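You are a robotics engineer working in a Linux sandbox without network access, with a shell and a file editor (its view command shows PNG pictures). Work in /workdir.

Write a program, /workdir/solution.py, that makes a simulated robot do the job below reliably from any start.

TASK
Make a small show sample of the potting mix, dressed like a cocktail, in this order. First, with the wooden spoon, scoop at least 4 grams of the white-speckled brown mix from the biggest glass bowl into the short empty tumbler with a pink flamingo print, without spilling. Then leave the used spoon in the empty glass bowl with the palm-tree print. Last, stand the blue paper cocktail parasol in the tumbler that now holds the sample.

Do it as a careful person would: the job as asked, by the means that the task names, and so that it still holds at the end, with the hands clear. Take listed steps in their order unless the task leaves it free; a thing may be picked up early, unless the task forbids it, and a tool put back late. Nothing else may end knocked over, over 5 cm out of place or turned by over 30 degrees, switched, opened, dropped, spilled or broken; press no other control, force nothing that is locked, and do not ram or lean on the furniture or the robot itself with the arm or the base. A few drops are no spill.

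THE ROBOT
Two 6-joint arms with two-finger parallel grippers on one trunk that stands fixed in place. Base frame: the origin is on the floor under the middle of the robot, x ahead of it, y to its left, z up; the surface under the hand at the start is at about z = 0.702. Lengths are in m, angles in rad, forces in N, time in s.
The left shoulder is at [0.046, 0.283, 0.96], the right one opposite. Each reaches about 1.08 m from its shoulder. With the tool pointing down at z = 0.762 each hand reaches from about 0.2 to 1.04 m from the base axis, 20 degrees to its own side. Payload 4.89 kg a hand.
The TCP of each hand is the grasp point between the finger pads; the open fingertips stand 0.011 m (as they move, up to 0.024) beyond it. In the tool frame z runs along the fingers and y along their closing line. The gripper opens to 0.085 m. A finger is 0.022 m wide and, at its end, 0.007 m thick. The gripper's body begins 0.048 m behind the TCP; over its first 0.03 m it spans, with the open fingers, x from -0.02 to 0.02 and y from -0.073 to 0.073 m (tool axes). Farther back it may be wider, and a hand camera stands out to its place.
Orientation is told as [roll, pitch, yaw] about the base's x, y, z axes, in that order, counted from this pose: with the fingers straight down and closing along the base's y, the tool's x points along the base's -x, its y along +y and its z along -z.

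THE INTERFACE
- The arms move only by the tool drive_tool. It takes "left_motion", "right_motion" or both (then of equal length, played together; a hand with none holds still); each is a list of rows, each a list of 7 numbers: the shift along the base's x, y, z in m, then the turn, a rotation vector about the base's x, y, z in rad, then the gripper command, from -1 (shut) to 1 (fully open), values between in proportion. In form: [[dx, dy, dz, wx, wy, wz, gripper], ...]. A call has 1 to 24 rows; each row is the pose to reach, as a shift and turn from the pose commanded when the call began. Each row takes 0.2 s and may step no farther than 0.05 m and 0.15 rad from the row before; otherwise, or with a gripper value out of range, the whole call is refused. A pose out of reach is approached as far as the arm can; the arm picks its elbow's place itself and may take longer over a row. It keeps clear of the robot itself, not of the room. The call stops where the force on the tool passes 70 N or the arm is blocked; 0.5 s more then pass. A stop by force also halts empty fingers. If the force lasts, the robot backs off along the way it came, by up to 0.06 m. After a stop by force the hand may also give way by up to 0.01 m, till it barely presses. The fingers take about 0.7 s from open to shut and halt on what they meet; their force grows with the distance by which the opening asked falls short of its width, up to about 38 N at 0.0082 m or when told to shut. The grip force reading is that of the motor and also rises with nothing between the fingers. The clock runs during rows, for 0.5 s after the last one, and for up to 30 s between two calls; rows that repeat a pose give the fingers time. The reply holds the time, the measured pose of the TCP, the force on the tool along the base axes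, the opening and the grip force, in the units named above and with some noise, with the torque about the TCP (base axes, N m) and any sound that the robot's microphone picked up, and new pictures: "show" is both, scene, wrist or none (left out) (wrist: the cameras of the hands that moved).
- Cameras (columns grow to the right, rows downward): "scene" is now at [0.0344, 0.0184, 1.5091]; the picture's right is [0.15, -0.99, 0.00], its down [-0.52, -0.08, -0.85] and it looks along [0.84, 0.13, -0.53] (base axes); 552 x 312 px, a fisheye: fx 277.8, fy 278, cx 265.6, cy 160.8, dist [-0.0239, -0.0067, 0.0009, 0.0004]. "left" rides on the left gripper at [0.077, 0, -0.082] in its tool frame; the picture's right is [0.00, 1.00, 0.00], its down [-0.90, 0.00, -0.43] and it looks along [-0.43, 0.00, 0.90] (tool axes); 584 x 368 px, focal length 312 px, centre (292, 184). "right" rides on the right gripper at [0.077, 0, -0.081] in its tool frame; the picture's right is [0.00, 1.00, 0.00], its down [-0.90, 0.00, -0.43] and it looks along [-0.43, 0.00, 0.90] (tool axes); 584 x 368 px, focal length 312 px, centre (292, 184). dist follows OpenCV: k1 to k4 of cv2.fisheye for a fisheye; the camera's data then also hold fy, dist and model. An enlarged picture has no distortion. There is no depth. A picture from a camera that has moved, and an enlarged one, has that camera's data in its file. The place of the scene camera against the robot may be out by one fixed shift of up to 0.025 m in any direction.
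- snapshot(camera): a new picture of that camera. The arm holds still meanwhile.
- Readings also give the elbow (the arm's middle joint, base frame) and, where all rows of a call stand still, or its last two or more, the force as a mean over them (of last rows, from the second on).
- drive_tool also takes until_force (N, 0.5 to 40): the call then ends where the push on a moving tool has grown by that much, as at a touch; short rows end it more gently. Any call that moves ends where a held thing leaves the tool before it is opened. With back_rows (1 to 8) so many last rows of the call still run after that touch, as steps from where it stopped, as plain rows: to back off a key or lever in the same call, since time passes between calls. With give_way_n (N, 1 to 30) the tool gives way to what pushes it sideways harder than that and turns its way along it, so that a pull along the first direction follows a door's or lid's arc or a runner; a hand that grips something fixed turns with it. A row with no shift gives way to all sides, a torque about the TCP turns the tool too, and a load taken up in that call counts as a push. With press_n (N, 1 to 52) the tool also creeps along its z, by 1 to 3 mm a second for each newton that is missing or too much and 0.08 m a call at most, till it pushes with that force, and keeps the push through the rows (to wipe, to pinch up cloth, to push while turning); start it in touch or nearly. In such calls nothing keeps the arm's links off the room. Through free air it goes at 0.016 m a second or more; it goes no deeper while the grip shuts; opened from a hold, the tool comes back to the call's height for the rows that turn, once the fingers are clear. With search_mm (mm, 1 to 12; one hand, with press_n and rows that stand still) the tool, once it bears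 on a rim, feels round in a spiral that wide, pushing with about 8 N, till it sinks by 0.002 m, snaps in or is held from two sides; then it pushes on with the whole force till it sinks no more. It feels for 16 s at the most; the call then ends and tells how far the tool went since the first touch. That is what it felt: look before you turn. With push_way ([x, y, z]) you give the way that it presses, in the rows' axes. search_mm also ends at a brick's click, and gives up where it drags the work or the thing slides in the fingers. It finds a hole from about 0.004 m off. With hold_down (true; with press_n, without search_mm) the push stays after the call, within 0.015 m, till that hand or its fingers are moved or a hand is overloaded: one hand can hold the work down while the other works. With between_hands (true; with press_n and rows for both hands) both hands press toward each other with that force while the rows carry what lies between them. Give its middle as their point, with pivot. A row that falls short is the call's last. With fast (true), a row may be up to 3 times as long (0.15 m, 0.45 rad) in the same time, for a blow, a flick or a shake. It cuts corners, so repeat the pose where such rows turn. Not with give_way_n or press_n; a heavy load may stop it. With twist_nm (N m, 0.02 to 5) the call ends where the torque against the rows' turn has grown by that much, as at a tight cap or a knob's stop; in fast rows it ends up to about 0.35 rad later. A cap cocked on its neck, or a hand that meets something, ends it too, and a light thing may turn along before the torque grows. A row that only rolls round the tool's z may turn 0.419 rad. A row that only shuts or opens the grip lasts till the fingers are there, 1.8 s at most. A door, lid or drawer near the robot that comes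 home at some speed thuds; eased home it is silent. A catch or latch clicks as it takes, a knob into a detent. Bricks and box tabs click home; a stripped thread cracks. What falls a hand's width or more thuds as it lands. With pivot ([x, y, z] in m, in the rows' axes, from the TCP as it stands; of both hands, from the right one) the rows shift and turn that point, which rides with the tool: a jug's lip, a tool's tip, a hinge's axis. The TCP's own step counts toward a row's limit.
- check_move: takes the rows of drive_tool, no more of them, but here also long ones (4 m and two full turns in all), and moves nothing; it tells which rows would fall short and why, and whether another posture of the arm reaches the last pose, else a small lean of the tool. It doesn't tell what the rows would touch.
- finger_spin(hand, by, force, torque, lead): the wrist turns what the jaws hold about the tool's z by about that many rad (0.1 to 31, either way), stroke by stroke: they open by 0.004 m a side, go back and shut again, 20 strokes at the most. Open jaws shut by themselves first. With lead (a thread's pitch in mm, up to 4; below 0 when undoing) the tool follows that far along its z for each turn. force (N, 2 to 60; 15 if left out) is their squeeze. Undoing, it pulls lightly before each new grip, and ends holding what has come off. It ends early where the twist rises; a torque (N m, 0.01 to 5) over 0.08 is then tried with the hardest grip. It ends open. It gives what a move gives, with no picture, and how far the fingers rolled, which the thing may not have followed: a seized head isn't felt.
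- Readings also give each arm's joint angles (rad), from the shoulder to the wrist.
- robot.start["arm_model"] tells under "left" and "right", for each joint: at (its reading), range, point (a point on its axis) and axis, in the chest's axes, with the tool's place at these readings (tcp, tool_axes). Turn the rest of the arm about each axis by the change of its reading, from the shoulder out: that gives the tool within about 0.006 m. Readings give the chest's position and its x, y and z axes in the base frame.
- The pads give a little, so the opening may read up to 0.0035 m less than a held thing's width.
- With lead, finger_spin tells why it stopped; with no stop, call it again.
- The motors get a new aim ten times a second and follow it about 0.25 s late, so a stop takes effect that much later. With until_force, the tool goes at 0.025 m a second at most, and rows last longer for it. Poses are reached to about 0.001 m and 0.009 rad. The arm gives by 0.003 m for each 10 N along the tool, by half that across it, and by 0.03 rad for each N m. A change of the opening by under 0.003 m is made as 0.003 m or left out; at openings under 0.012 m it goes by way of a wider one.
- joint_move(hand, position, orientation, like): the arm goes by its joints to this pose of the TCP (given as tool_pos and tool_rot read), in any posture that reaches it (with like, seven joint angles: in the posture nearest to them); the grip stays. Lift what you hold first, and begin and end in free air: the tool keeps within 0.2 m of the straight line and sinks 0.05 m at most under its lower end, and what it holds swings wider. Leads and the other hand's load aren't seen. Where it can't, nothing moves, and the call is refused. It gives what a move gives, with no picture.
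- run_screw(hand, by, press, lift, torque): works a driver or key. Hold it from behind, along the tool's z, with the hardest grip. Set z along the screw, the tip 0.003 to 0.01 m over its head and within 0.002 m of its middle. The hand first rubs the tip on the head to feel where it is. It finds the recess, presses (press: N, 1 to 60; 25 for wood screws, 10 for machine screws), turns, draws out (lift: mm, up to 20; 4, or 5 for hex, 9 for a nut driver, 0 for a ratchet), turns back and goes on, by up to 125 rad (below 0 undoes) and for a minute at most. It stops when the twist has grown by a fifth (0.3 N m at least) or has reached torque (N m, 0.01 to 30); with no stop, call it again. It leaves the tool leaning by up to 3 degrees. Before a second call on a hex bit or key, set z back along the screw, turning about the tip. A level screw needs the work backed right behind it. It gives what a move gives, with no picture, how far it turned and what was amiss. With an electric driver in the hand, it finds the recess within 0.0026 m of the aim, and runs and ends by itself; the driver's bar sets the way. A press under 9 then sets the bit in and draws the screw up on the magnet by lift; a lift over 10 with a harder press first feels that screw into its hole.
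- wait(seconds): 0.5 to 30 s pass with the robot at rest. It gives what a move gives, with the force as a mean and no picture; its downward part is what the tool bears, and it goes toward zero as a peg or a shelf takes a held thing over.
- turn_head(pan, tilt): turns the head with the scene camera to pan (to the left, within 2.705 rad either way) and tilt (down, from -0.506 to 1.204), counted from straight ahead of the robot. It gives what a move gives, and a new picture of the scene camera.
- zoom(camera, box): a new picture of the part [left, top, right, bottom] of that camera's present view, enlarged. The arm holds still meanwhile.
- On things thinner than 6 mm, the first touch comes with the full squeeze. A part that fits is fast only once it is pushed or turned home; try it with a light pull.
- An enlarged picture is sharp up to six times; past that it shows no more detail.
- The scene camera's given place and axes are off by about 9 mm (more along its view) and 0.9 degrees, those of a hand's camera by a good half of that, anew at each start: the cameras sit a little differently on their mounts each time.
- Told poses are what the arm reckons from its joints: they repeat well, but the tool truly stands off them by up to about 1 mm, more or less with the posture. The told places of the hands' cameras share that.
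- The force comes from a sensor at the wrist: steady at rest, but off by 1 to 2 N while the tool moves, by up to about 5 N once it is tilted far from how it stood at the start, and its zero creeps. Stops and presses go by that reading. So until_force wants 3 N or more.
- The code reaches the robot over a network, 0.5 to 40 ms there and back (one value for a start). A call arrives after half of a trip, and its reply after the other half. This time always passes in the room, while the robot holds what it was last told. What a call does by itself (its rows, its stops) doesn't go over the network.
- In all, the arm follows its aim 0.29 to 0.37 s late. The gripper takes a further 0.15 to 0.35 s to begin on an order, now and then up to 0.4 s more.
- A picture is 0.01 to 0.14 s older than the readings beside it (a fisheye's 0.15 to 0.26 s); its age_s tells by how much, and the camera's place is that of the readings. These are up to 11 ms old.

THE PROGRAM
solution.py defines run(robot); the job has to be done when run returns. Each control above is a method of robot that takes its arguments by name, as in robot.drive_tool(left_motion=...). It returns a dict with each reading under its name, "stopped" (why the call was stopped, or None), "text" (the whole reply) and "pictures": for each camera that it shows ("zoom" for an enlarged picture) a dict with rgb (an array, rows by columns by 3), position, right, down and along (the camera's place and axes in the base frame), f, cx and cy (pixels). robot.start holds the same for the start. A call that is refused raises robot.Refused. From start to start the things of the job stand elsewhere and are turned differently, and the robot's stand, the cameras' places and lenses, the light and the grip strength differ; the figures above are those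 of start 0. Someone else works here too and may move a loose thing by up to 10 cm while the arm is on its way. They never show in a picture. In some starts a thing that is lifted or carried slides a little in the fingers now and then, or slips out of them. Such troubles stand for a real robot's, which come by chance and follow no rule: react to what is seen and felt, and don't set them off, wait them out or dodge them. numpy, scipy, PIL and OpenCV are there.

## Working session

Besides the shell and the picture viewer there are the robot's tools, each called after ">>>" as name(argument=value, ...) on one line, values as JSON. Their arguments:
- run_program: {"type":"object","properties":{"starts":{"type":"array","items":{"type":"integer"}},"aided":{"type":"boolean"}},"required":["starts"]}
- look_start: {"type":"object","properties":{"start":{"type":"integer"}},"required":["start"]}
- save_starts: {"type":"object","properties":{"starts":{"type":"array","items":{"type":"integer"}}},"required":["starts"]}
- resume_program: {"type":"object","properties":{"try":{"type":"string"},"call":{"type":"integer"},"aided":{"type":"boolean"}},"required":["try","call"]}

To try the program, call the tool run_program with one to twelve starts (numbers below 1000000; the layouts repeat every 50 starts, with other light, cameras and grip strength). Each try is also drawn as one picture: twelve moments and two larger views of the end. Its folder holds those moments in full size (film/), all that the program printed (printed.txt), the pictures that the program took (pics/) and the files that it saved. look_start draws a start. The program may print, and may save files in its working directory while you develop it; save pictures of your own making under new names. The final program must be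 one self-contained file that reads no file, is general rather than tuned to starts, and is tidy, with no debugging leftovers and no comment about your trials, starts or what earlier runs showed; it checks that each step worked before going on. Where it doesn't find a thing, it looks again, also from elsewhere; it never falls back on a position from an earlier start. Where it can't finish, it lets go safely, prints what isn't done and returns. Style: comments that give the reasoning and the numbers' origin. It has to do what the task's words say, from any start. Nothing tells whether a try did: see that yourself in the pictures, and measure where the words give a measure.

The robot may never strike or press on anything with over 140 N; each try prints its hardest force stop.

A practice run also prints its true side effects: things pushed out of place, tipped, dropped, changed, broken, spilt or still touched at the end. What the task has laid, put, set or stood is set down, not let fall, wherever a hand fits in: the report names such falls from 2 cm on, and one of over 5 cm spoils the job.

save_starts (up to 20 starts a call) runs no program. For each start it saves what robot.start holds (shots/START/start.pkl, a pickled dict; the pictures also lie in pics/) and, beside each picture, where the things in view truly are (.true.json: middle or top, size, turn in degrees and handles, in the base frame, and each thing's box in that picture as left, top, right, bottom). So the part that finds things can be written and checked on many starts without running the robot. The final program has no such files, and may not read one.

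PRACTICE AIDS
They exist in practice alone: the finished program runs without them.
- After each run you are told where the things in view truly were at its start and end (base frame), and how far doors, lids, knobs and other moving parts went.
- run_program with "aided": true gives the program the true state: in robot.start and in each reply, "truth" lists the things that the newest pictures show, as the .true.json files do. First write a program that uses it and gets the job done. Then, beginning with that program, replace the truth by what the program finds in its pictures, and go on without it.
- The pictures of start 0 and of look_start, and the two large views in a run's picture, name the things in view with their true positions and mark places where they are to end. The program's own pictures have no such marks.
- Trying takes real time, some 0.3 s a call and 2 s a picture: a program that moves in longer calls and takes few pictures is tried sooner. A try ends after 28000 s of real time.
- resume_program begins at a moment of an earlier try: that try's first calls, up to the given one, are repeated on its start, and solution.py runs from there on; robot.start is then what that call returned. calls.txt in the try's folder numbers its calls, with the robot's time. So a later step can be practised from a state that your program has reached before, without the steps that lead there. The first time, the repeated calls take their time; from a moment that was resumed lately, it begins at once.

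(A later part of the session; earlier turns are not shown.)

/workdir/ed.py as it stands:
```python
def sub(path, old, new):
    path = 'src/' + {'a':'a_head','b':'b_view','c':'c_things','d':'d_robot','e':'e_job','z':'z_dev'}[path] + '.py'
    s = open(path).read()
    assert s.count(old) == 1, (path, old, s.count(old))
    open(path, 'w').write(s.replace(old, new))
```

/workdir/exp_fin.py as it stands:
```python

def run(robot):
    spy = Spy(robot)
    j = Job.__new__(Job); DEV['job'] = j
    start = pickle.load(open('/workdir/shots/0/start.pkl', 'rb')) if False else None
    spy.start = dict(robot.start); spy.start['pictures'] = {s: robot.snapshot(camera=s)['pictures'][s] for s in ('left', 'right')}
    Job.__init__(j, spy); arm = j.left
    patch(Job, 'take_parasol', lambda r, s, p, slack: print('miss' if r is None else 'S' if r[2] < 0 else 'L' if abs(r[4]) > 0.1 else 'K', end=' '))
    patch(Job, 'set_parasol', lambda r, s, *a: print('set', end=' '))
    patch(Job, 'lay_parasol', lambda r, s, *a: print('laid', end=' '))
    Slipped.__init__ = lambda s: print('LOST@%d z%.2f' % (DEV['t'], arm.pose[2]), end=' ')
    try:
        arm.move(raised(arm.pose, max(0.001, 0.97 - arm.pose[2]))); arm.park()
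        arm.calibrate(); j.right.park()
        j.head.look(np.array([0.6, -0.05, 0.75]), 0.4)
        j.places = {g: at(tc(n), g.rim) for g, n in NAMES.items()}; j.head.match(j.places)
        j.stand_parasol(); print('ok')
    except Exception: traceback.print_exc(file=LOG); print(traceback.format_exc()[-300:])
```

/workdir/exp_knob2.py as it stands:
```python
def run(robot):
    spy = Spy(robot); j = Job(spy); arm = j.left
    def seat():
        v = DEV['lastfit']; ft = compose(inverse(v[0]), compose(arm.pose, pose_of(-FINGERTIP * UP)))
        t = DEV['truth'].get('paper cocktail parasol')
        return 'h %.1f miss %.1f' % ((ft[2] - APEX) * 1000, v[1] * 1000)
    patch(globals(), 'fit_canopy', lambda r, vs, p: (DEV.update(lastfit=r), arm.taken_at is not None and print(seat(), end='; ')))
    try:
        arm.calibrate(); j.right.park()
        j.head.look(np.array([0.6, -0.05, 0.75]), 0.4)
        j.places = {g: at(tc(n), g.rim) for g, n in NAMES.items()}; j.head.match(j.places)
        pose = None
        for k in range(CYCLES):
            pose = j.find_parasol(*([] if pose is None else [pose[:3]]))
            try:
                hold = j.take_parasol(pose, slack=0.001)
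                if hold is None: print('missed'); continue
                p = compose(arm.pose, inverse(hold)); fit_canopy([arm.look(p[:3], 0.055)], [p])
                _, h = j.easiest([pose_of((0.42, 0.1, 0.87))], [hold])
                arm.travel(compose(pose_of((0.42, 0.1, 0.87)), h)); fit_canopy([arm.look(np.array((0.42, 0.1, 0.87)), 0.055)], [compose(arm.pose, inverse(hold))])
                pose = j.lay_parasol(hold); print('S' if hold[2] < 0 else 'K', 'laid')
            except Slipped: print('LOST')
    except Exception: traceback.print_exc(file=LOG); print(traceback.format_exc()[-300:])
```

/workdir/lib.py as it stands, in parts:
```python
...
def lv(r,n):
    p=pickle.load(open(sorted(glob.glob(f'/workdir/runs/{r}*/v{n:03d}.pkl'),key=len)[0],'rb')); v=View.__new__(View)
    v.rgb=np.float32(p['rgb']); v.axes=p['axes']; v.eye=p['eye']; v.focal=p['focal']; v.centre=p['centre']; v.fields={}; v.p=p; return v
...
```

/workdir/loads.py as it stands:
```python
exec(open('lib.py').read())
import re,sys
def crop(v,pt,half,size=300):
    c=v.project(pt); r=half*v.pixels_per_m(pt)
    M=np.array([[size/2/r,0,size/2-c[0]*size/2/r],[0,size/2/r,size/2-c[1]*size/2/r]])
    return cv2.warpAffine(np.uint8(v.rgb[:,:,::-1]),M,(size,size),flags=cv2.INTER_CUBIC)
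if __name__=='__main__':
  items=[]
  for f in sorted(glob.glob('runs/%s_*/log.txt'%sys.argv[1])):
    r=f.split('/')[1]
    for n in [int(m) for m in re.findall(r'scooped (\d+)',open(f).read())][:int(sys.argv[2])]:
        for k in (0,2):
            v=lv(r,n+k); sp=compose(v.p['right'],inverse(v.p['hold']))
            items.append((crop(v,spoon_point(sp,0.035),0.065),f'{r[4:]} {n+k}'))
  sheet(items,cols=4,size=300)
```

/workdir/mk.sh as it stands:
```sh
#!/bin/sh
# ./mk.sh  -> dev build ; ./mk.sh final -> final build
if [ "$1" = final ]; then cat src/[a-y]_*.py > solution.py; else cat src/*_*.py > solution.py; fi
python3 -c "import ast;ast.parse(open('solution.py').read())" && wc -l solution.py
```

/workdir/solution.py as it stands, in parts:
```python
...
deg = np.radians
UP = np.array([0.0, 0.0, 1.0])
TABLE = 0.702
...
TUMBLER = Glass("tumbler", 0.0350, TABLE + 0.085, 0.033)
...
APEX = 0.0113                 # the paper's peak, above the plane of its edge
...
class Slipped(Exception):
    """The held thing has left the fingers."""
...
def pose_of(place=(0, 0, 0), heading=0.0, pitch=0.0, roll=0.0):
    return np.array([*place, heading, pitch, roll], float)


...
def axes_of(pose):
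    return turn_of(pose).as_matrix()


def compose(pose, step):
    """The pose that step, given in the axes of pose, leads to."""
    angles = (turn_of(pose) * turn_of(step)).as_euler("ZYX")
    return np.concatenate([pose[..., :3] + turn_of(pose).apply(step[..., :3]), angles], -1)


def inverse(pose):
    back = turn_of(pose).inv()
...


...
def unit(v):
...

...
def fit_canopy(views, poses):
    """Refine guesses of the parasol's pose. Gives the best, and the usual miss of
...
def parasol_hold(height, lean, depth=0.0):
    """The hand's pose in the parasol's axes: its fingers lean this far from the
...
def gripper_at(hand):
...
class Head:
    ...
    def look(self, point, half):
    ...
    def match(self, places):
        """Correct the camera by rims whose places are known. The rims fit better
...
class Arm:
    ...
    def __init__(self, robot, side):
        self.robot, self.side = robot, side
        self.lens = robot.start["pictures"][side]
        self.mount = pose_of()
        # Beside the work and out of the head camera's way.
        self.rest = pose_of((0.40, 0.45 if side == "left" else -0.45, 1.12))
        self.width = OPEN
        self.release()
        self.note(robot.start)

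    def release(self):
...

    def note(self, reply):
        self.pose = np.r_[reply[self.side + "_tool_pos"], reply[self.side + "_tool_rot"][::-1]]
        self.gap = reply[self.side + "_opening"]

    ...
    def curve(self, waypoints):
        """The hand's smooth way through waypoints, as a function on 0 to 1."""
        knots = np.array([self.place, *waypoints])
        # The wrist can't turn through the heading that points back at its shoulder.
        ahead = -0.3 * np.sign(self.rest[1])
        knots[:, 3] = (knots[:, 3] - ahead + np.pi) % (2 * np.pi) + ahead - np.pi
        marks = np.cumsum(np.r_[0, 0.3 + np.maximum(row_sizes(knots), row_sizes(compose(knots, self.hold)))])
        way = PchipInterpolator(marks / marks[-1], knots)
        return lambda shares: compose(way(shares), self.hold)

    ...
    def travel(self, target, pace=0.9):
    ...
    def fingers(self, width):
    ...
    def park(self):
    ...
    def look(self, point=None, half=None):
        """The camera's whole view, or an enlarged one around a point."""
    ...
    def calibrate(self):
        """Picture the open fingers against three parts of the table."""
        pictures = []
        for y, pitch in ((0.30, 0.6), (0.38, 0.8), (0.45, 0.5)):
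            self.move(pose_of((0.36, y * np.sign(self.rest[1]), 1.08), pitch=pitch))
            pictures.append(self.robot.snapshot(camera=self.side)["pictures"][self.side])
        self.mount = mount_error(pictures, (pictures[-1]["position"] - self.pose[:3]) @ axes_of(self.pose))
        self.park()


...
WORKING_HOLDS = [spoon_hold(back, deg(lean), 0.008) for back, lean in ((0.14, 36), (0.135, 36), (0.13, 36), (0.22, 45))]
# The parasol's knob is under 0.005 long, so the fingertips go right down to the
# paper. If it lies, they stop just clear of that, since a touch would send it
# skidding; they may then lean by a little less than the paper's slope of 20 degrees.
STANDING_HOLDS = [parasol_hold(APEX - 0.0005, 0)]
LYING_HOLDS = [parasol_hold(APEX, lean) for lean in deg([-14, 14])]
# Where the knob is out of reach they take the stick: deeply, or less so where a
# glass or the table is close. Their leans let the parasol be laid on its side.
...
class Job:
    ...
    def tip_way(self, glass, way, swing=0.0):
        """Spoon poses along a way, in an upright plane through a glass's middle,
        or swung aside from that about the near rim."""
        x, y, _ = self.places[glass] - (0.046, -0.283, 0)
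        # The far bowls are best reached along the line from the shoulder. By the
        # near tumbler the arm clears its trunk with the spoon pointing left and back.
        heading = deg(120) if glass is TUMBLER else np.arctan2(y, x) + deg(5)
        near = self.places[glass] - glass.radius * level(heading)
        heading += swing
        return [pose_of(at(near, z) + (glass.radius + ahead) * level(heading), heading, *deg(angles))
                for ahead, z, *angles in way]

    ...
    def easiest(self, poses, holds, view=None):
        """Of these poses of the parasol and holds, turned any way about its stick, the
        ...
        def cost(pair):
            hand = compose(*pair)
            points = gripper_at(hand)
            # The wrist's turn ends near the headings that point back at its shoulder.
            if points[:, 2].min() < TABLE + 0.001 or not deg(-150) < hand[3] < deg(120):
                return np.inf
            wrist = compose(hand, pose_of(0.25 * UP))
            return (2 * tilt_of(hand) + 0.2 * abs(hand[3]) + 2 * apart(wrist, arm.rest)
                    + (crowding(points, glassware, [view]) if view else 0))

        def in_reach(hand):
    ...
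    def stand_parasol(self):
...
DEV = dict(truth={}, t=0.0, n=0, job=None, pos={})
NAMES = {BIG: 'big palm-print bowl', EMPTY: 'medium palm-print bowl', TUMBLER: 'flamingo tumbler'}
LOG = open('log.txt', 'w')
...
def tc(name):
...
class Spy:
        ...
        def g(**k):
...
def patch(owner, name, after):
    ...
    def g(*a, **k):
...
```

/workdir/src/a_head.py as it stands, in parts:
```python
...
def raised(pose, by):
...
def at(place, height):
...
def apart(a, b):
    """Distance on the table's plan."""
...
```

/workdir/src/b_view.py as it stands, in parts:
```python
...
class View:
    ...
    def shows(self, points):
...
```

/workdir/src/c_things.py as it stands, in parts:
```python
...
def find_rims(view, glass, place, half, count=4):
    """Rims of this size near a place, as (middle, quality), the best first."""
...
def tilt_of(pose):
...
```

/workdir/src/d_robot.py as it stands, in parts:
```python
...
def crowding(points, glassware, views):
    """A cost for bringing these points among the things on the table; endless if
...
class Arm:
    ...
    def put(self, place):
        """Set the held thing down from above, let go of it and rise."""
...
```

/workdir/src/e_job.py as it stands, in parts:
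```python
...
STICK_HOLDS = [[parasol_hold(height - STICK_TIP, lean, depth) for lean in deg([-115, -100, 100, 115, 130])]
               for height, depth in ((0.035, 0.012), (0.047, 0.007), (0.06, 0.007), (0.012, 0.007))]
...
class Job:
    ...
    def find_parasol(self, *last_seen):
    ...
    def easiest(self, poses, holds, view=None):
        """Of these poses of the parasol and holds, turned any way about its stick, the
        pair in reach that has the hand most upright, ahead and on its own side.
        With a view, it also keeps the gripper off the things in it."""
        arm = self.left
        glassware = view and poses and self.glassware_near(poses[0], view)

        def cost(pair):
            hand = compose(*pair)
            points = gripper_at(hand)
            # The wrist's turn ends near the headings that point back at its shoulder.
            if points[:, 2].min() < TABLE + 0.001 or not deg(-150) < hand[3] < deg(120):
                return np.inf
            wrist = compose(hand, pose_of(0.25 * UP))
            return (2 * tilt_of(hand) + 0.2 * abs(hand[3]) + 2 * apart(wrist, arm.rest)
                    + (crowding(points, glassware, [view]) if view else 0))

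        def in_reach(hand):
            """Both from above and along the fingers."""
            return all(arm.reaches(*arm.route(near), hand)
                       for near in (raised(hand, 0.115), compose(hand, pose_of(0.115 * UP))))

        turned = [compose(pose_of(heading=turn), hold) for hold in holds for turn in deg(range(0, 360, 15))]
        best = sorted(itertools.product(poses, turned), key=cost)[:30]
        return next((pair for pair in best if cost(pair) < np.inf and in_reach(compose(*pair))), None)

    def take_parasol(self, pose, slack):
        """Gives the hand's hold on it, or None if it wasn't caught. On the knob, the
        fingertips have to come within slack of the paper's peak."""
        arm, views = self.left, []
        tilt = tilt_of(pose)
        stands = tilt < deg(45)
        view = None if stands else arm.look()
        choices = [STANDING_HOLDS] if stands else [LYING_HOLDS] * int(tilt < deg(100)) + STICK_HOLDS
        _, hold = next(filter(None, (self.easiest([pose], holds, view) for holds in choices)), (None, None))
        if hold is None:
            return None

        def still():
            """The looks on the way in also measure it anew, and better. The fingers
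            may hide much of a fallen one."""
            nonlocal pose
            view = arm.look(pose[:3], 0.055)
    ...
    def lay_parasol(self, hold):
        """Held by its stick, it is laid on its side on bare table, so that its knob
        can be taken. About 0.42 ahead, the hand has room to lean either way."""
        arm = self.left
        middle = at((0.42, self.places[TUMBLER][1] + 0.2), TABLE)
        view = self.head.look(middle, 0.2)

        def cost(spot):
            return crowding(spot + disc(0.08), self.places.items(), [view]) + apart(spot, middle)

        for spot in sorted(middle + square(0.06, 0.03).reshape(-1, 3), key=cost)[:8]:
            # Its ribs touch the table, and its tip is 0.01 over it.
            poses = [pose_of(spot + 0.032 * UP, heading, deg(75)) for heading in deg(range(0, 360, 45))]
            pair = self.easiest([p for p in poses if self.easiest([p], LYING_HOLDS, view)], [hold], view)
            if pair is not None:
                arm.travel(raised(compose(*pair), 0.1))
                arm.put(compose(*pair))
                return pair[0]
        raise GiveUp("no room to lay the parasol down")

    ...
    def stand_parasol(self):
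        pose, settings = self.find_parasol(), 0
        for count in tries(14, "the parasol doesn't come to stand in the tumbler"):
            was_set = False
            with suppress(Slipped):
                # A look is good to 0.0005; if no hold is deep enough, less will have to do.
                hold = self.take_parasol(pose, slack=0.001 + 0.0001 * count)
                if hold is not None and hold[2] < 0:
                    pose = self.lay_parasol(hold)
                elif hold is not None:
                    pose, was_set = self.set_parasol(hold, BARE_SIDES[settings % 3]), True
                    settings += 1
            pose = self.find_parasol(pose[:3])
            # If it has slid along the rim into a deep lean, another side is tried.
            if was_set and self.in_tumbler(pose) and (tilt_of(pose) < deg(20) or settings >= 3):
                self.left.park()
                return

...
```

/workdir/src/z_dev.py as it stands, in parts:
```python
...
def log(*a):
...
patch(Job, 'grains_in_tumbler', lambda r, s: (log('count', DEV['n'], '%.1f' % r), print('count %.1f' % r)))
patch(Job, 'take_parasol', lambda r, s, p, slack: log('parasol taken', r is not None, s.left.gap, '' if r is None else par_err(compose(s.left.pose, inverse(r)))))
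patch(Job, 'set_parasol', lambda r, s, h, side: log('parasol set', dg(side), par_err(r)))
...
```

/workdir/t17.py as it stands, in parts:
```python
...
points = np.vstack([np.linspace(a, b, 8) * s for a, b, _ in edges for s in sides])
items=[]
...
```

```bash
cd /workdir && python3 - <<'E'
from ed import sub
sub('e','''# The parasol's knob is under 0.005 long, so the fingertips go right down to the
# paper. If it lies, they stop just clear of that, since a touch would send it
# skidding; they may then lean by a little less than the paper's slope of 20 degrees.
STANDING_HOLDS = [parasol_hold(APEX - 0.0005, 0)]
LYING_HOLDS = [parasol_hold(APEX, lean) for lean in deg([-14, 14])]
''','''# The parasol's knob is under 0.005 long, so the fingertips go straight down it to
# the paper. If it lies, they stop just clear of that: a touch would send it skidding.
STANDING_HOLDS = [parasol_hold(APEX - 0.0005, 0)]
LYING_HOLDS = [parasol_hold(APEX, 0)]
''')
sub('d','''        self.mount = pose_of()
        # Beside the work and out of the head camera's way.
        self.rest = pose_of((0.40, 0.45 if side == "left" else -0.45, 1.12))
''','''        self.mount = pose_of()
        self.outward = 1 if side == "left" else -1
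        self.shoulder = np.array([0.046, 0.283 * self.outward, 0.96])
        # Beside the work and out of the head camera's way.
        self.rest = pose_of((0.40, 0.45 * self.outward, 1.12))
''')
sub('d','''ahead = -0.3 * np.sign(self.rest[1])''','''ahead = -0.3 * self.outward''')
sub('d','''y * np.sign(self.rest[1])''','''y * self.outward''')
sub('d','''    def note(self, reply):''','''    def wrist_joints(self, hand):
        """The two joints behind a hand, as in the arm's model: one 0.242 up the fingers,
        and the forearm's end 0.1 from it, across them in the arm's upright plane."""
        up = axes_of(hand)[:, 2]
        wrist = hand[:3] + 0.242 * up
        return wrist, wrist + 0.1 * unit(np.cross(up, np.cross(UP, wrist - self.shoulder)))

    def note(self, reply):''')
sub('e','''self.places[glass] - (0.046, -0.283, 0)''','''self.places[glass] - self.right.shoulder''')
sub('e','''            points = gripper_at(hand)
            # The wrist's turn ends near the headings that point back at its shoulder.
            if points[:, 2].min() < TABLE + 0.001 or not deg(-150) < hand[3] < deg(120):
                return np.inf
            wrist = compose(hand, pose_of(0.25 * UP))
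''','''            points = gripper_at(hand)
            wrist, forearm = arm.wrist_joints(hand)
            # The forearm, 0.06 in radius, has to pass over the tumblers. The wrist's
            # turn ends near the headings that point back at its shoulder.
            if (points[:, 2].min() < TABLE + 0.001 or forearm[2] < TUMBLER.rim + 0.06
                    or not deg(-150) < hand[3] < deg(120)):
                return np.inf
''')
s=open('exp_knob2.py').read()
s=s.replace("""                _, h = j.easiest([pose_of((0.42, 0.1, 0.87))], [hold])
                arm.travel(compose(pose_of((0.42, 0.1, 0.87)), h)); fit_canopy([arm.look(np.array((0.42, 0.1, 0.87)), 0.055)], [compose(arm.pose, inverse(hold))])
""","""                if hold[2] > 0:
                    _, h = j.easiest([pose_of((0.42, 0.1, 0.87))], [hold])
                    arm.travel(compose(pose_of((0.42, 0.1, 0.87)), h)); fit_canopy([arm.look(np.array((0.42, 0.1, 0.87)), 0.055)], [compose(arm.pose, inverse(hold))])
""")
open('exp_knob2.py','w').write(s)
E
./mk.sh && (echo CYCLES=7; cat exp_knob2.py) >> solution.py
```

```text
1499 solution.py
```

>>> run_program(starts=[102,21,18], aided=true)

```text
start 102: the program ran to its end; ended at 349 s after 595 calls; force stops 0; side effects: none; picture: runs/068_start102/film.png
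truly, at the start (base frame, m): wooden spoon middle [0.595, -0.165, 0.71], turned 88.0 degrees; big palm-print bowl middle [0.95, -0.106, 0.758], turned -90.0 degrees; flamingo tumbler middle [0.448, 0.01, 0.745], turned -57.0 degrees; medium palm-print bowl middle [0.725, -0.175, 0.742], turned -85.0 degrees; paper cocktail parasol middle [0.971, 0.119, 0.83], turned -85.0 degrees; small flamingo bowl middle [0.76, 0.195, 0.738], turned -35.0 degrees; plain glass tumbler middle [0.665, 0.325, 0.745], turned -20.0 degrees; flour scoop middle [0.615, 0.13, 0.723], turned -86.0 degrees; palm-print tumbler middle [0.79, 0.335, 0.745], turned 0.0 degrees; small nursery pot middle [0.645, -0.42, 0.744], turned -90.0 degrees; small palm-print bowl middle [0.775, 0.025, 0.738], turned -70.0 degrees; flamingo stirrer middle [0.988, 0.129, 0.808], turned -89.0 degrees; potted climbing plant middle [0.84, -0.37, 0.815], turned -90.0 degrees; potted tradescantia middle [0.959, 0.258, 0.863], turned -90.0 degrees
truly, at the end (base frame, m): wooden spoon middle [0.595, -0.165, 0.71], turned 88.0 degrees; big palm-print bowl middle [0.95, -0.106, 0.758], turned -90.0 degrees; flamingo tumbler middle [0.448, 0.01, 0.745], turned -57.0 degrees; medium palm-print bowl middle [0.725, -0.175, 0.742], turned -85.0 degrees; paper cocktail parasol middle [0.417, 0.176, 0.72], turned -6.0 degrees; flour scoop middle [0.615, 0.13, 0.723], turned -86.0 degrees; plain glass tumbler middle [0.665, 0.325, 0.745], turned -20.0 degrees; left table drawer middle [0.505, 0.007, 0.597], slid to 0.0 (shut 0.0, open 0.3); small flamingo bowl middle [0.76, 0.195, 0.738], turned -35.0 degrees; palm-print tumbler middle [0.79, 0.335, 0.745], turned 0.0 degrees; small palm-print bowl middle [0.775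, 0.025, 0.738], turned -70.0 degrees
truly, parts that move: pull-out reading board slides from 0 (shut) to 150 (open) mm: 150 at the start, 150 to 150 on the way, 150 at the end; left table drawer slides from 0 (shut) to 300 (open) mm: 0 at the start, 0 to 0 on the way, 0 at the end
h -0.1 miss 0.1; h -0.0 miss 0.1; h 0.5 miss 0.1; K laid
h 0.1 miss 0.2; h -0.2 miss 0.1; h 0.4 miss 0.1; K laid
h 0.6 miss 0.1; h 0.2 miss 0.1; h 0.4 miss 0.1; K laid
h 0.3 miss 0.2; h -0.4 miss 0.1; h -0.3 miss 0.1; K laid
h 0.7 miss 0.1; h 0.6 miss 0.1; h 0.4 miss 0.1; K laid
h 0.5 miss 0.2; h 0.1 miss 0.1; h -0.0 miss 0.1; K laid
h 0.7 miss 0.2; h 0.4 miss 0.1; h 0.5 miss 0.1; K laid

start 21: the program ran to its end; ended at 350 s after 599 calls; force stops 0; side effects: none; picture: runs/068_start21/film.png
truly, at the start (base frame, m): wooden spoon middle [0.495, -0.115, 0.71], turned 88.0 degrees; big palm-print bowl middle [0.85, -0.056, 0.758], turned -90.0 degrees; flamingo tumbler middle [0.321, -0.015, 0.745], turned -104.0 degrees; medium palm-print bowl middle [0.625, -0.125, 0.742], turned -85.0 degrees; paper cocktail parasol middle [0.871, 0.169, 0.83], turned -85.0 degrees; potted climbing plant middle [0.74, -0.32, 0.815], turned -90.0 degrees; small nursery pot middle [0.545, -0.37, 0.744], turned -90.0 degrees; small flamingo bowl middle [0.66, 0.245, 0.738], turned -35.0 degrees; flour scoop middle [0.515, 0.18, 0.723], turned -86.0 degrees; small palm-print bowl middle [0.675, 0.075, 0.738], turned -70.0 degrees; kitchen scale middle [0.585, -0.575, 0.711], turned -90.0 degrees; flamingo stirrer middle [0.888, 0.179, 0.808], turned -89.0 degrees; plain glass tumbler middle [0.565, 0.375, 0.745], turned -20.0 degrees; spotted paper straw middle [0.892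, 0.165, 0.825], turned -88.0 degrees; flamingo tumbler middle [0.929, -0.21, 0.745], turned -90.0 degrees; palm-print tumbler middle [0.69, 0.385, 0.745], turned 0.0 degrees
truly, at the end (base frame, m): wooden spoon middle [0.495, -0.115, 0.71], turned 88.0 degrees; big palm-print bowl middle [0.85, -0.056, 0.758], turned -90.0 degrees; flamingo tumbler middle [0.321, -0.015, 0.745], turned -104.0 degrees; medium palm-print bowl middle [0.625, -0.125, 0.742], turned -85.0 degrees; paper cocktail parasol middle [0.385, 0.15, 0.72], turned -134.0 degrees; flour scoop middle [0.515, 0.18, 0.723], turned -86.0 degrees; plain glass tumbler middle [0.565, 0.375, 0.745], turned -20.0 degrees; small flamingo bowl middle [0.66, 0.245, 0.738], turned -35.0 degrees; left table drawer middle [0.405, 0.057, 0.597], slid to 0.0 (shut 0.0, open 0.3); small palm-print bowl middle [0.675, 0.075, 0.738], turned -70.0 degrees; palm-print tumbler middle [0.69, 0.385, 0.745], turned 0.0 degrees; small nursery pot middle [0.545, -0.37, 0.744], turned -90.0 degrees; kitchen scale tare button middle [0.499, -0.63, 0.721], slid to -0.0 (shut 0.0, open 0.002)
truly, parts that move: pull-out reading board slides from 0 (shut) to 150 (open) mm: 150 at the start, 150 to 150 on the way, 150 at the end; left table drawer slides from 0 (shut) to 300 (open) mm: 0 at the start, 0 to 0 on the way, 0 at the end; kitchen scale tare button slides from 0 (shut) to 2 (open) mm: -0 at the start, -0 to -0 on the way, -0 at the end
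h -0.4 miss 0.1; h 1.7 miss 0.2; h 2.2 miss 0.1; K laid
h 0.5 miss 0.3; h 0.4 miss 0.1; h 0.6 miss 0.1; K laid
h -0.2 miss 0.1; h 0.4 miss 0.1; h 1.1 miss 0.1; K laid
h -0.1 miss 0.1; h -0.2 miss 0.1; h 0.5 miss 0.1; K laid
h 0.1 miss 0.2; h 0.3 miss 0.1; h 0.7 miss 0.1; K laid
h -0.0 miss 0.1; h -0.4 miss 0.1; h 0.4 miss 0.1; K laid
h -0.3 miss 0.2; h 0.2 miss 0.2; h 0.5 miss 0.2; K laid

start 18: the program ran to its end; ended at 87 s after 162 calls; force stops 1, the hardest at 71 N; side effects: none; picture: runs/068_start18/film.png
truly, at the start (base frame, m): wooden spoon middle [0.545, -0.165, 0.71], turned 88.0 degrees; big palm-print bowl middle [0.9, -0.106, 0.758], turned -90.0 degrees; flamingo tumbler middle [0.331, -0.028, 0.745], turned 107.0 degrees; medium palm-print bowl middle [0.675, -0.175, 0.742], turned -85.0 degrees; paper cocktail parasol middle [0.921, 0.119, 0.83], turned -85.0 degrees; flour scoop middle [0.565, 0.13, 0.723], turned -86.0 degrees; small flamingo bowl middle [0.71, 0.195, 0.738], turned -35.0 degrees; small nursery pot middle [0.595, -0.42, 0.744], turned -90.0 degrees; plain glass tumbler middle [0.615, 0.325, 0.745], turned -20.0 degrees; potted climbing plant middle [0.79, -0.37, 0.815], turned -90.0 degrees; small palm-print bowl middle [0.725, 0.025, 0.738], turned -70.0 degrees; palm-print tumbler middle [0.74, 0.335, 0.745], turned 0.0 degrees
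truly, at the end (base frame, m): wooden spoon middle [0.545, -0.165, 0.71], turned 88.0 degrees; big palm-print bowl middle [0.9, -0.106, 0.758], turned -90.0 degrees; flamingo tumbler middle [0.33, -0.031, 0.745], turned 108.0 degrees; medium palm-print bowl middle [0.675, -0.175, 0.742], turned -85.0 degrees; paper cocktail parasol middle [0.361, 0.204, 0.72], turned 42.0 degrees; left table drawer middle [0.455, 0.007, 0.597], slid to 0.0 (shut 0.0, open 0.3); flour scoop middle [0.565, 0.13, 0.723], turned -86.0 degrees; small palm-print bowl middle [0.725, 0.025, 0.738], turned -70.0 degrees; small nursery pot middle [0.595, -0.42, 0.744], turned -90.0 degrees
truly, parts that move: pull-out reading board slides from 0 (shut) to 150 (open) mm: 150 at the start, 150 to 150 on the way, 150 at the end; left table drawer slides from 0 (shut) to 300 (open) mm: 0 at the start, 0 to 0 on the way, 0 at the end
h 0.1 miss 0.1; h -0.0 miss 0.1; LOST
h -45.9 miss 0.1; h -45.7 miss 0.1; S laid
drive
    raise GiveUp(f"the {self.side} arm stopped short ({stopped or 'out of reach'})")
<run_path>.GiveUp: the left arm stopped short (stopped in row 15 (left hand): the force on the tool passed its limit at 71 N (the readings are from after the stop); the commanded pose is now the measured one)
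```

```bash
cd /workdir && grep -E "easiest|taken|MOVED|stop|text|File" runs/068_start18/log.txt | cut -c1-170 | tail -42; tail -8 runs/068_start18/calls.txt | tr '\n' ';'
```

```text
 17.2   easiest 1 (array([ 0,  0, 35]), array([ -3.6, -31.9,   6.8]))
 25.6    * MOVED flamingo stirrer [-2 -1  0] tilt 15 take_parasol
 27.4 parasol taken True 0.0032 [ 0 -1 -1]
 27.4   easiest 1 (array([ 0,  0, 35]), array([0., 0., 0.]))
 30.9    stop: stopped in row 15 (left hand): the held  
 30.9    text: heard: thud 
 43.7   easiest 1 None
 43.7   easiest 5 None
 43.7   easiest 5 (array([-14,  -8, -38]), array([-24.3,  30.5,   6.9]))
 54.9 parasol taken True 0.004 [-1  0  1]
 54.9   easiest 1 (array([ 0,  0, 35]), array([ 0., 75.,  0.]))
 54.9   easiest 1 (array([ 0,  0, 35]), array([ -1. ,  68.9, -44. ]))
 54.9   easiest 1 (array([ 0,  0, 35]), array([ 24.1,  56.8, -61.8]))
 54.9   easiest 1 None
 54.9   easiest 1 None
 54.9   easiest 1 None
 54.9   easiest 1 (array([ 0,  0, 35]), array([-24.1,  56.8,  61.8]))
 54.9   easiest 1 (array([ 0,  0, 35]), array([ 1. , 68.9, 44. ]))
 54.9   easiest 1 (array([-17,   0, -38]), array([90., 25.,  0.]))
 72.0    * MOVED paper cocktail parasol [ 1  3 -7] tilt 70 lay_parasol
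 83.0   easiest 1 (array([ 0,  0, 35]), array([-18.3,  41.9,  60. ]))
 87.4    * MOVED flamingo tumbler [-1 -3  0] tilt 0 take_parasol>close_in
 87.4    stop: stopped in row 15 (left hand): the force take_parasol>close_in
  File "solution.py", line 1517, in run
  File "solution.py", line 1459, in g
  File "solution.py", line 1314, in take_parasol
  File "solution.py", line 1005, in close_in
  File "solution.py", line 741, in travel
  File "solution.py", line 730, in move
  File "solution.py", line 730, in <genexpr>
  File "solution.py", line 700, in drive
    raise GiveUp(f"the {self.side} arm stopped short ({stopped or 'out of reach'})")
<run_path>.GiveUp: the left arm stopped short (stopped in row 15 (left hand): the force on the tool passed its limit at 71 N (the readings are from after the stop); the c
155 83.4 s snapshot;156 83.5 s check_move;157 83.5 s check_move;158 83.5 s check_move;159 83.6 s check_move;160 83.6 s check_move;161 83.6 s check_move;162 87.4 s drive_tool;
```

View /workdir/runs/068_start18/film.png

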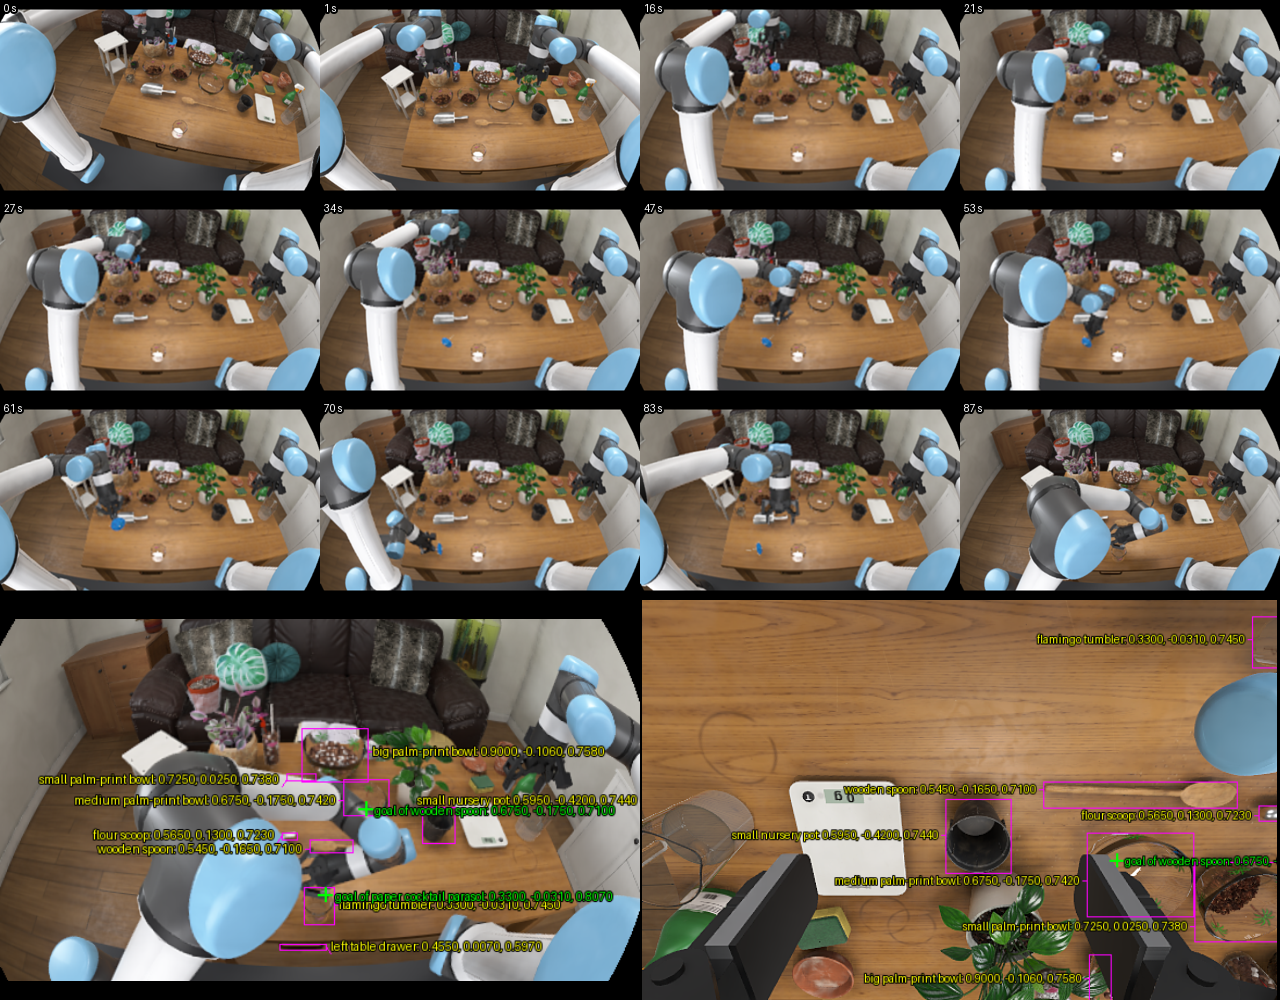

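```bash
cd /workdir && python3 - <<'E'
exec(open('loads.py').read().split("if __name__")[0])
for r in ('068_start18','068_start21','068_start102','066_start21'):
    n=len(glob.glob(f'runs/{r}/v*.pkl')); k=0
    for i in range(1,n+1):
        v=lv(r,i); st=v.p['stack']
        if not (st.endswith('lay_parasol') or (st.endswith('take_parasol') and v.focal<400)): continue
        k+=1
        if k>5: break
        c=np.array(v.p['truth']['paper cocktail parasol']['centre']) if st.endswith('take_parasol') else np.array([0.42,v.p['places']['tumbler'][1]+0.2,0.7])
        T={n:np.array(t['centre']) for n,t in v.p['truth'].items() if 'tumbler' in n}
        out=[]
        for p,q in find_rims(v,TUMBLER,c,0.3):
            nm=min(T,key=lambda n:apart(T[n],p)); out.append('%s %.2f'%(nm[:5] if apart(T[nm],p)<0.015 else str(p[:2].round(2)),q))
        print(r,i,v.p['cam'],out,'plain shown',v.shows(at(T['plain glass tumbler'],TUMBLER.rim)),round(apart(T['plain glass tumbler'],c),2))
E
```

```text
068_start18 16 left ['flami 0.58', '[ 0.25 -0.  ] 0.24', '[0.25 0.02] 0.24', '[0.45 0.11] 0.20'] plain shown False 0.27
068_start18 20 left ['[0.44 0.11] 0.06', '[0.38 0.14] 0.06', '[0.44 0.17] 0.03', '[0.38 0.09] 0.03'] plain shown False 0.27
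068_start18 22 head ['[0.52 0.19] 0.40', 'flami 0.36', '[0.58 0.39] 0.25', '[0.64 0.02] 0.21'] plain shown True 0.25
068_start18 25 left ['flami 0.59', '[0.24 0.04] 0.25', '[0.36 0.17] 0.24', '[0.22 0.04] 0.20'] plain shown False 0.28
068_start21 12 head ['[0.47 0.11] 0.30', '[0.47 0.23] 0.29', '[0.48 0.19] 0.24', '[0.63 0.14] 0.21'] plain shown True 0.24
068_start21 15 left ['flami 0.61', '[0.52 0.11] 0.19', '[0.21 0.03] 0.18', '[ 0.52 -0.02] 0.14'] plain shown False 0.28
068_start21 22 head ['[0.47 0.11] 0.29', '[0.47 0.23] 0.29', '[0.48 0.19] 0.23', '[0.63 0.15] 0.21'] plain shown True 0.24
068_start21 25 left ['flami 0.61', '[ 0.53 -0.12] 0.19', '[0.21 0.04] 0.19', '[0.46 0.29] 0.15'] plain shown False 0.29
068_start21 32 head ['[0.47 0.11] 0.31', '[0.47 0.23] 0.29', '[0.48 0.19] 0.23', '[0.63 0.15] 0.21'] plain shown True 0.24
068_start102 12 head ['flami 0.38', '[0.47 0.11] 0.35', '[0.53 0.3 ] 0.22', '[0.64 0.16] 0.18'] plain shown False 0.27
068_start102 15 left ['flami 0.55', '[0.28 0.07] 0.25', '[ 0.57 -0.01] 0.19', '[0.49 0.16] 0.16'] plain shown False 0.28
068_start102 22 head ['flami 0.38', '[0.47 0.11] 0.35', '[0.53 0.3 ] 0.21', '[0.64 0.16] 0.18'] plain shown False 0.27
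068_start102 25 left ['flami 0.55', '[0.28 0.07] 0.25', '[ 0.57 -0.01] 0.18', '[ 0.51 -0.13] 0.18'] plain shown False 0.29
068_start102 32 head ['flami 0.38', '[0.47 0.11] 0.35', '[0.53 0.3 ] 0.21', '[0.64 0.16] 0.18'] plain shown False 0.27
066_start21 12 head ['[0.47 0.11] 0.33', '[0.46 0.22] 0.28', '[0.48 0.19] 0.22', '[0.63 0.15] 0.21'] plain shown True 0.24
066_start21 15 left ['flami 0.62', '[ 0.52 -0.11] 0.19', '[0.21 0.03] 0.19', '[0.46 0.29] 0.15'] plain shown False 0.28
066_start21 22 head ['[0.44 0.33] 0.29', '[0.46 0.18] 0.28', '[0.61 0.06] 0.25', '[0.47 0.11] 0.24'] plain shown True 0.24
066_start21 25 left ['flami 0.60', '[0.2  0.04] 0.22', '[0.5  0.28] 0.19', '[0.49 0.18] 0.19'] plain shown False 0.25
066_start21 32 left ['flami 0.61', '[0.2  0.04] 0.22', '[0.49 0.17] 0.20', '[0.5  0.28] 0.19'] plain shown False 0.25
```

```bash
cd /workdir && python3 - <<'E'
from ed import sub
sub('e','''        With a view, it also keeps the gripper off the things in it."""''','''        With a view, it also keeps the gripper's way in off the things there."""''')
sub('e','''            return (2 * tilt_of(hand) + 0.2 * abs(hand[3]) + 2 * apart(wrist, arm.rest)
                    + (crowding(points, glassware, [view]) if view else 0))
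''','''            way_in = [points + back * axes_of(hand)[:, 2] for back in (0, 0.06, 0.12) if view]
            return (2 * tilt_of(hand) + 0.2 * abs(hand[3]) + 2 * apart(wrist, arm.rest)
                    + sum(crowding(stage, glassware, [view]) for stage in way_in))
''')
sub('e','''    def take_parasol(self, pose, slack):
        """Gives the hand's hold on it, or None if it wasn't caught. On the knob, the
        fingertips have to come within slack of the paper's peak."""
        arm, views = self.left, []
        tilt = tilt_of(pose)
        stands = tilt < deg(45)
        view = None if stands else arm.look()
        choices = [STANDING_HOLDS] if stands else [LYING_HOLDS] * int(tilt < deg(100)) + STICK_HOLDS
''','''    def take_parasol(self, pose, laid, slack):
        """Gives the hand's hold on it, or None if it wasn't caught. On the knob, the
        fingertips have to come within slack of the paper's peak."""
        arm, views = self.left, []
        stands = tilt_of(pose) < deg(45)
        view = None if stands else arm.look()
        # For a lying knob the hand comes in low, so that is a last resort unless
        # the parasol was laid with room for it.
        choices = [STANDING_HOLDS] if stands else [LYING_HOLDS] * laid + STICK_HOLDS + [LYING_HOLDS]
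''')
sub('e','''            pair = self.easiest([p for p in poses if self.easiest([p], LYING_HOLDS, view)], [hold], view)
            if pair is not None:
                arm.travel(raised(compose(*pair), 0.1))
                arm.put(compose(*pair))
                return pair[0]
''','''            pair = self.easiest([p for p in poses if self.easiest([p], [hold], view)], LYING_HOLDS, view)
            if pair is not None:
                hand = compose(*self.easiest([pair[0]], [hold], view))
                arm.travel(raised(hand, 0.115))
                arm.put(hand)
                return pair[0]
''')
sub('e','''        pose, settings = self.find_parasol(), 0
''','''        pose, laid_at, settings = self.find_parasol(), None, 0
''')
sub('e','''                # A look is good to 0.0005; if no hold is deep enough, less will have to do.
                hold = self.take_parasol(pose, slack=0.001 + 0.0001 * count)
                if hold is not None and hold[2] < 0:
                    pose = self.lay_parasol(hold)
''','''                laid = laid_at is not None and apart(pose, laid_at) < 0.03
                # A look is good to 0.0005; if no hold is deep enough, less will have to do.
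                hold = self.take_parasol(pose, laid, slack=0.001 + 0.0001 * count)
                if hold is not None and hold[2] < 0:
                    pose = laid_at = self.lay_parasol(hold)
''')
sub('z','''lambda r, s, p, slack: log('parasol taken',''','''lambda r, s, p, laid, slack: log('parasol taken',''')
s=open('exp_fin.py').read().replace("lambda r, s, p, slack:","lambda r, s, p, laid, slack:").replace("'L' if abs(r[4]) > 0.1 else 'K'","'L' if tilt_of(p) > 0.8 else 'K'"); open('exp_fin.py','w').write(s)
E
cat exp_drop2.py
```

```text
def run(robot):
    spy = Spy(robot)
    pics = {s: spy.snapshot(camera=s)['pictures'][s] for s in ('left', 'right')}
    spy.start = dict(robot.start, pictures=pics)
    j = Job(spy); arm = j.left
    def state():
        arm.park(); j.head.look(np.array([0.6, 0.05, 0.75]), 0.4); t = DEV['truth']['paper cocktail parasol']; return t['centre'], t['tilt']
    try:
        arm.park(); arm.calibrate()
        j.head.look(np.array([0.6, -0.05, 0.75]), 0.4)
        j.places = {g: at(tc(n), g.rim) for g, n in NAMES.items()}; j.head.match(j.places)
        if FIRST: j.stand_parasol(); print('ok', state())
        for share in SHARES:
            hold = None
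            while hold is None: hold = j.take_parasol(j.find_parasol())
            a = np.r_[GLASS, 0.97]; b = at(j.places[TUMBLER], 0.97); p = a + share * (b - a); d = unit(b - a)
            with suppress(Slipped):
                arm.travel(pose_of(p - 0.14 * d))
                arm.release(); arm.width = 0.0
                rows = arm.rows(np.array([arm.pose + pose_of(k * d) for k in (0.015, 0.05, 0.09, 0.13, 0.17, 0.2)]))
                for r in rows['left_motion'][1:]: r[6] = -0.6
                arm.note(spy.drive_tool(**rows))
            arm.fingers(0.03); s = state(); log('DROPPED', share, s); print('dropped', share, s, end=' ')
            t0 = DEV['t']
            j.stand_parasol(); print('ok', state()[1], int(DEV['t'] - t0))
    except Exception: traceback.print_exc(file=LOG); print(traceback.format_exc()[-200:])
```

```bash
cd /workdir && cat > exp_drop3.py <<'E'

def run(robot):
    spy = Spy(robot); j = Job(spy); arm = j.left
    patch(Job, 'take_parasol', lambda r, s, p, laid, slack: print('miss' if r is None else 'S' if r[2] < 0 else 'L' if tilt_of(p) > 0.8 else 'K', end=' '))
    Slipped.__init__ = lambda s: print('LOST', end=' ')
    def state():
        arm.park(); j.head.look(np.array([0.6, 0.05, 0.75]), 0.4); t = DEV['truth']['paper cocktail parasol']; return t['centre'], t['tilt']
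    try:
        arm.calibrate(); j.right.park()
        j.head.look(np.array([0.6, -0.05, 0.75]), 0.4)
        j.places = {g: at(tc(n), g.rim) for g, n in NAMES.items()}; j.head.match(j.places)
        j.head.look(np.array([0.8, 0.05, 0.75]), 0.4); glass = tc('paper cocktail parasol')[:2] - (0.07, 0.007)
        rng = np.random.default_rng(int(abs(glass[0] * 1e4) + j.places[TUMBLER][0] * 1e5))
        for share in rng.permutation(np.linspace(0.12, 0.8, DROPS) + rng.uniform(-0.05, 0.05, DROPS)):
            hold = None
            for _ in range(4):
                with suppress(Slipped):
                    hold = j.take_parasol(j.find_parasol(), False, 0.002)
                if hold is not None: break
            a = np.r_[glass, 0.98]; b = at(j.places[TUMBLER], 0.97); p = a + share * (b - a); d = unit(b - a)
            with suppress(Slipped):
                arm.travel(pose_of(p - 0.09 * d, pitch=-0.5 * (1 - share)))
                arm.release(); arm.width = 0.0
                rows = arm.rows(np.array([arm.pose + pose_of(k * d) for k in (0.01, 0.035, 0.07, 0.11, 0.15, 0.18)]))
                for r in rows['left_motion'][1:]: r[6] = -0.6
                arm.note(spy.drive_tool(**rows))
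            arm.fingers(0.03); s = state(); log('DROPPED', share, s); print('dropped %.2f' % share, s, end=' ')
            t0 = DEV['t']
            j.stand_parasol(); print('ok', state()[1], int(DEV['t'] - t0))
    except Exception: traceback.print_exc(file=LOG); print(traceback.format_exc()[-120:])
E
./mk.sh && (echo DROPS=4; cat exp_drop3.py) >> solution.py
```

```text
1503 solution.py
```

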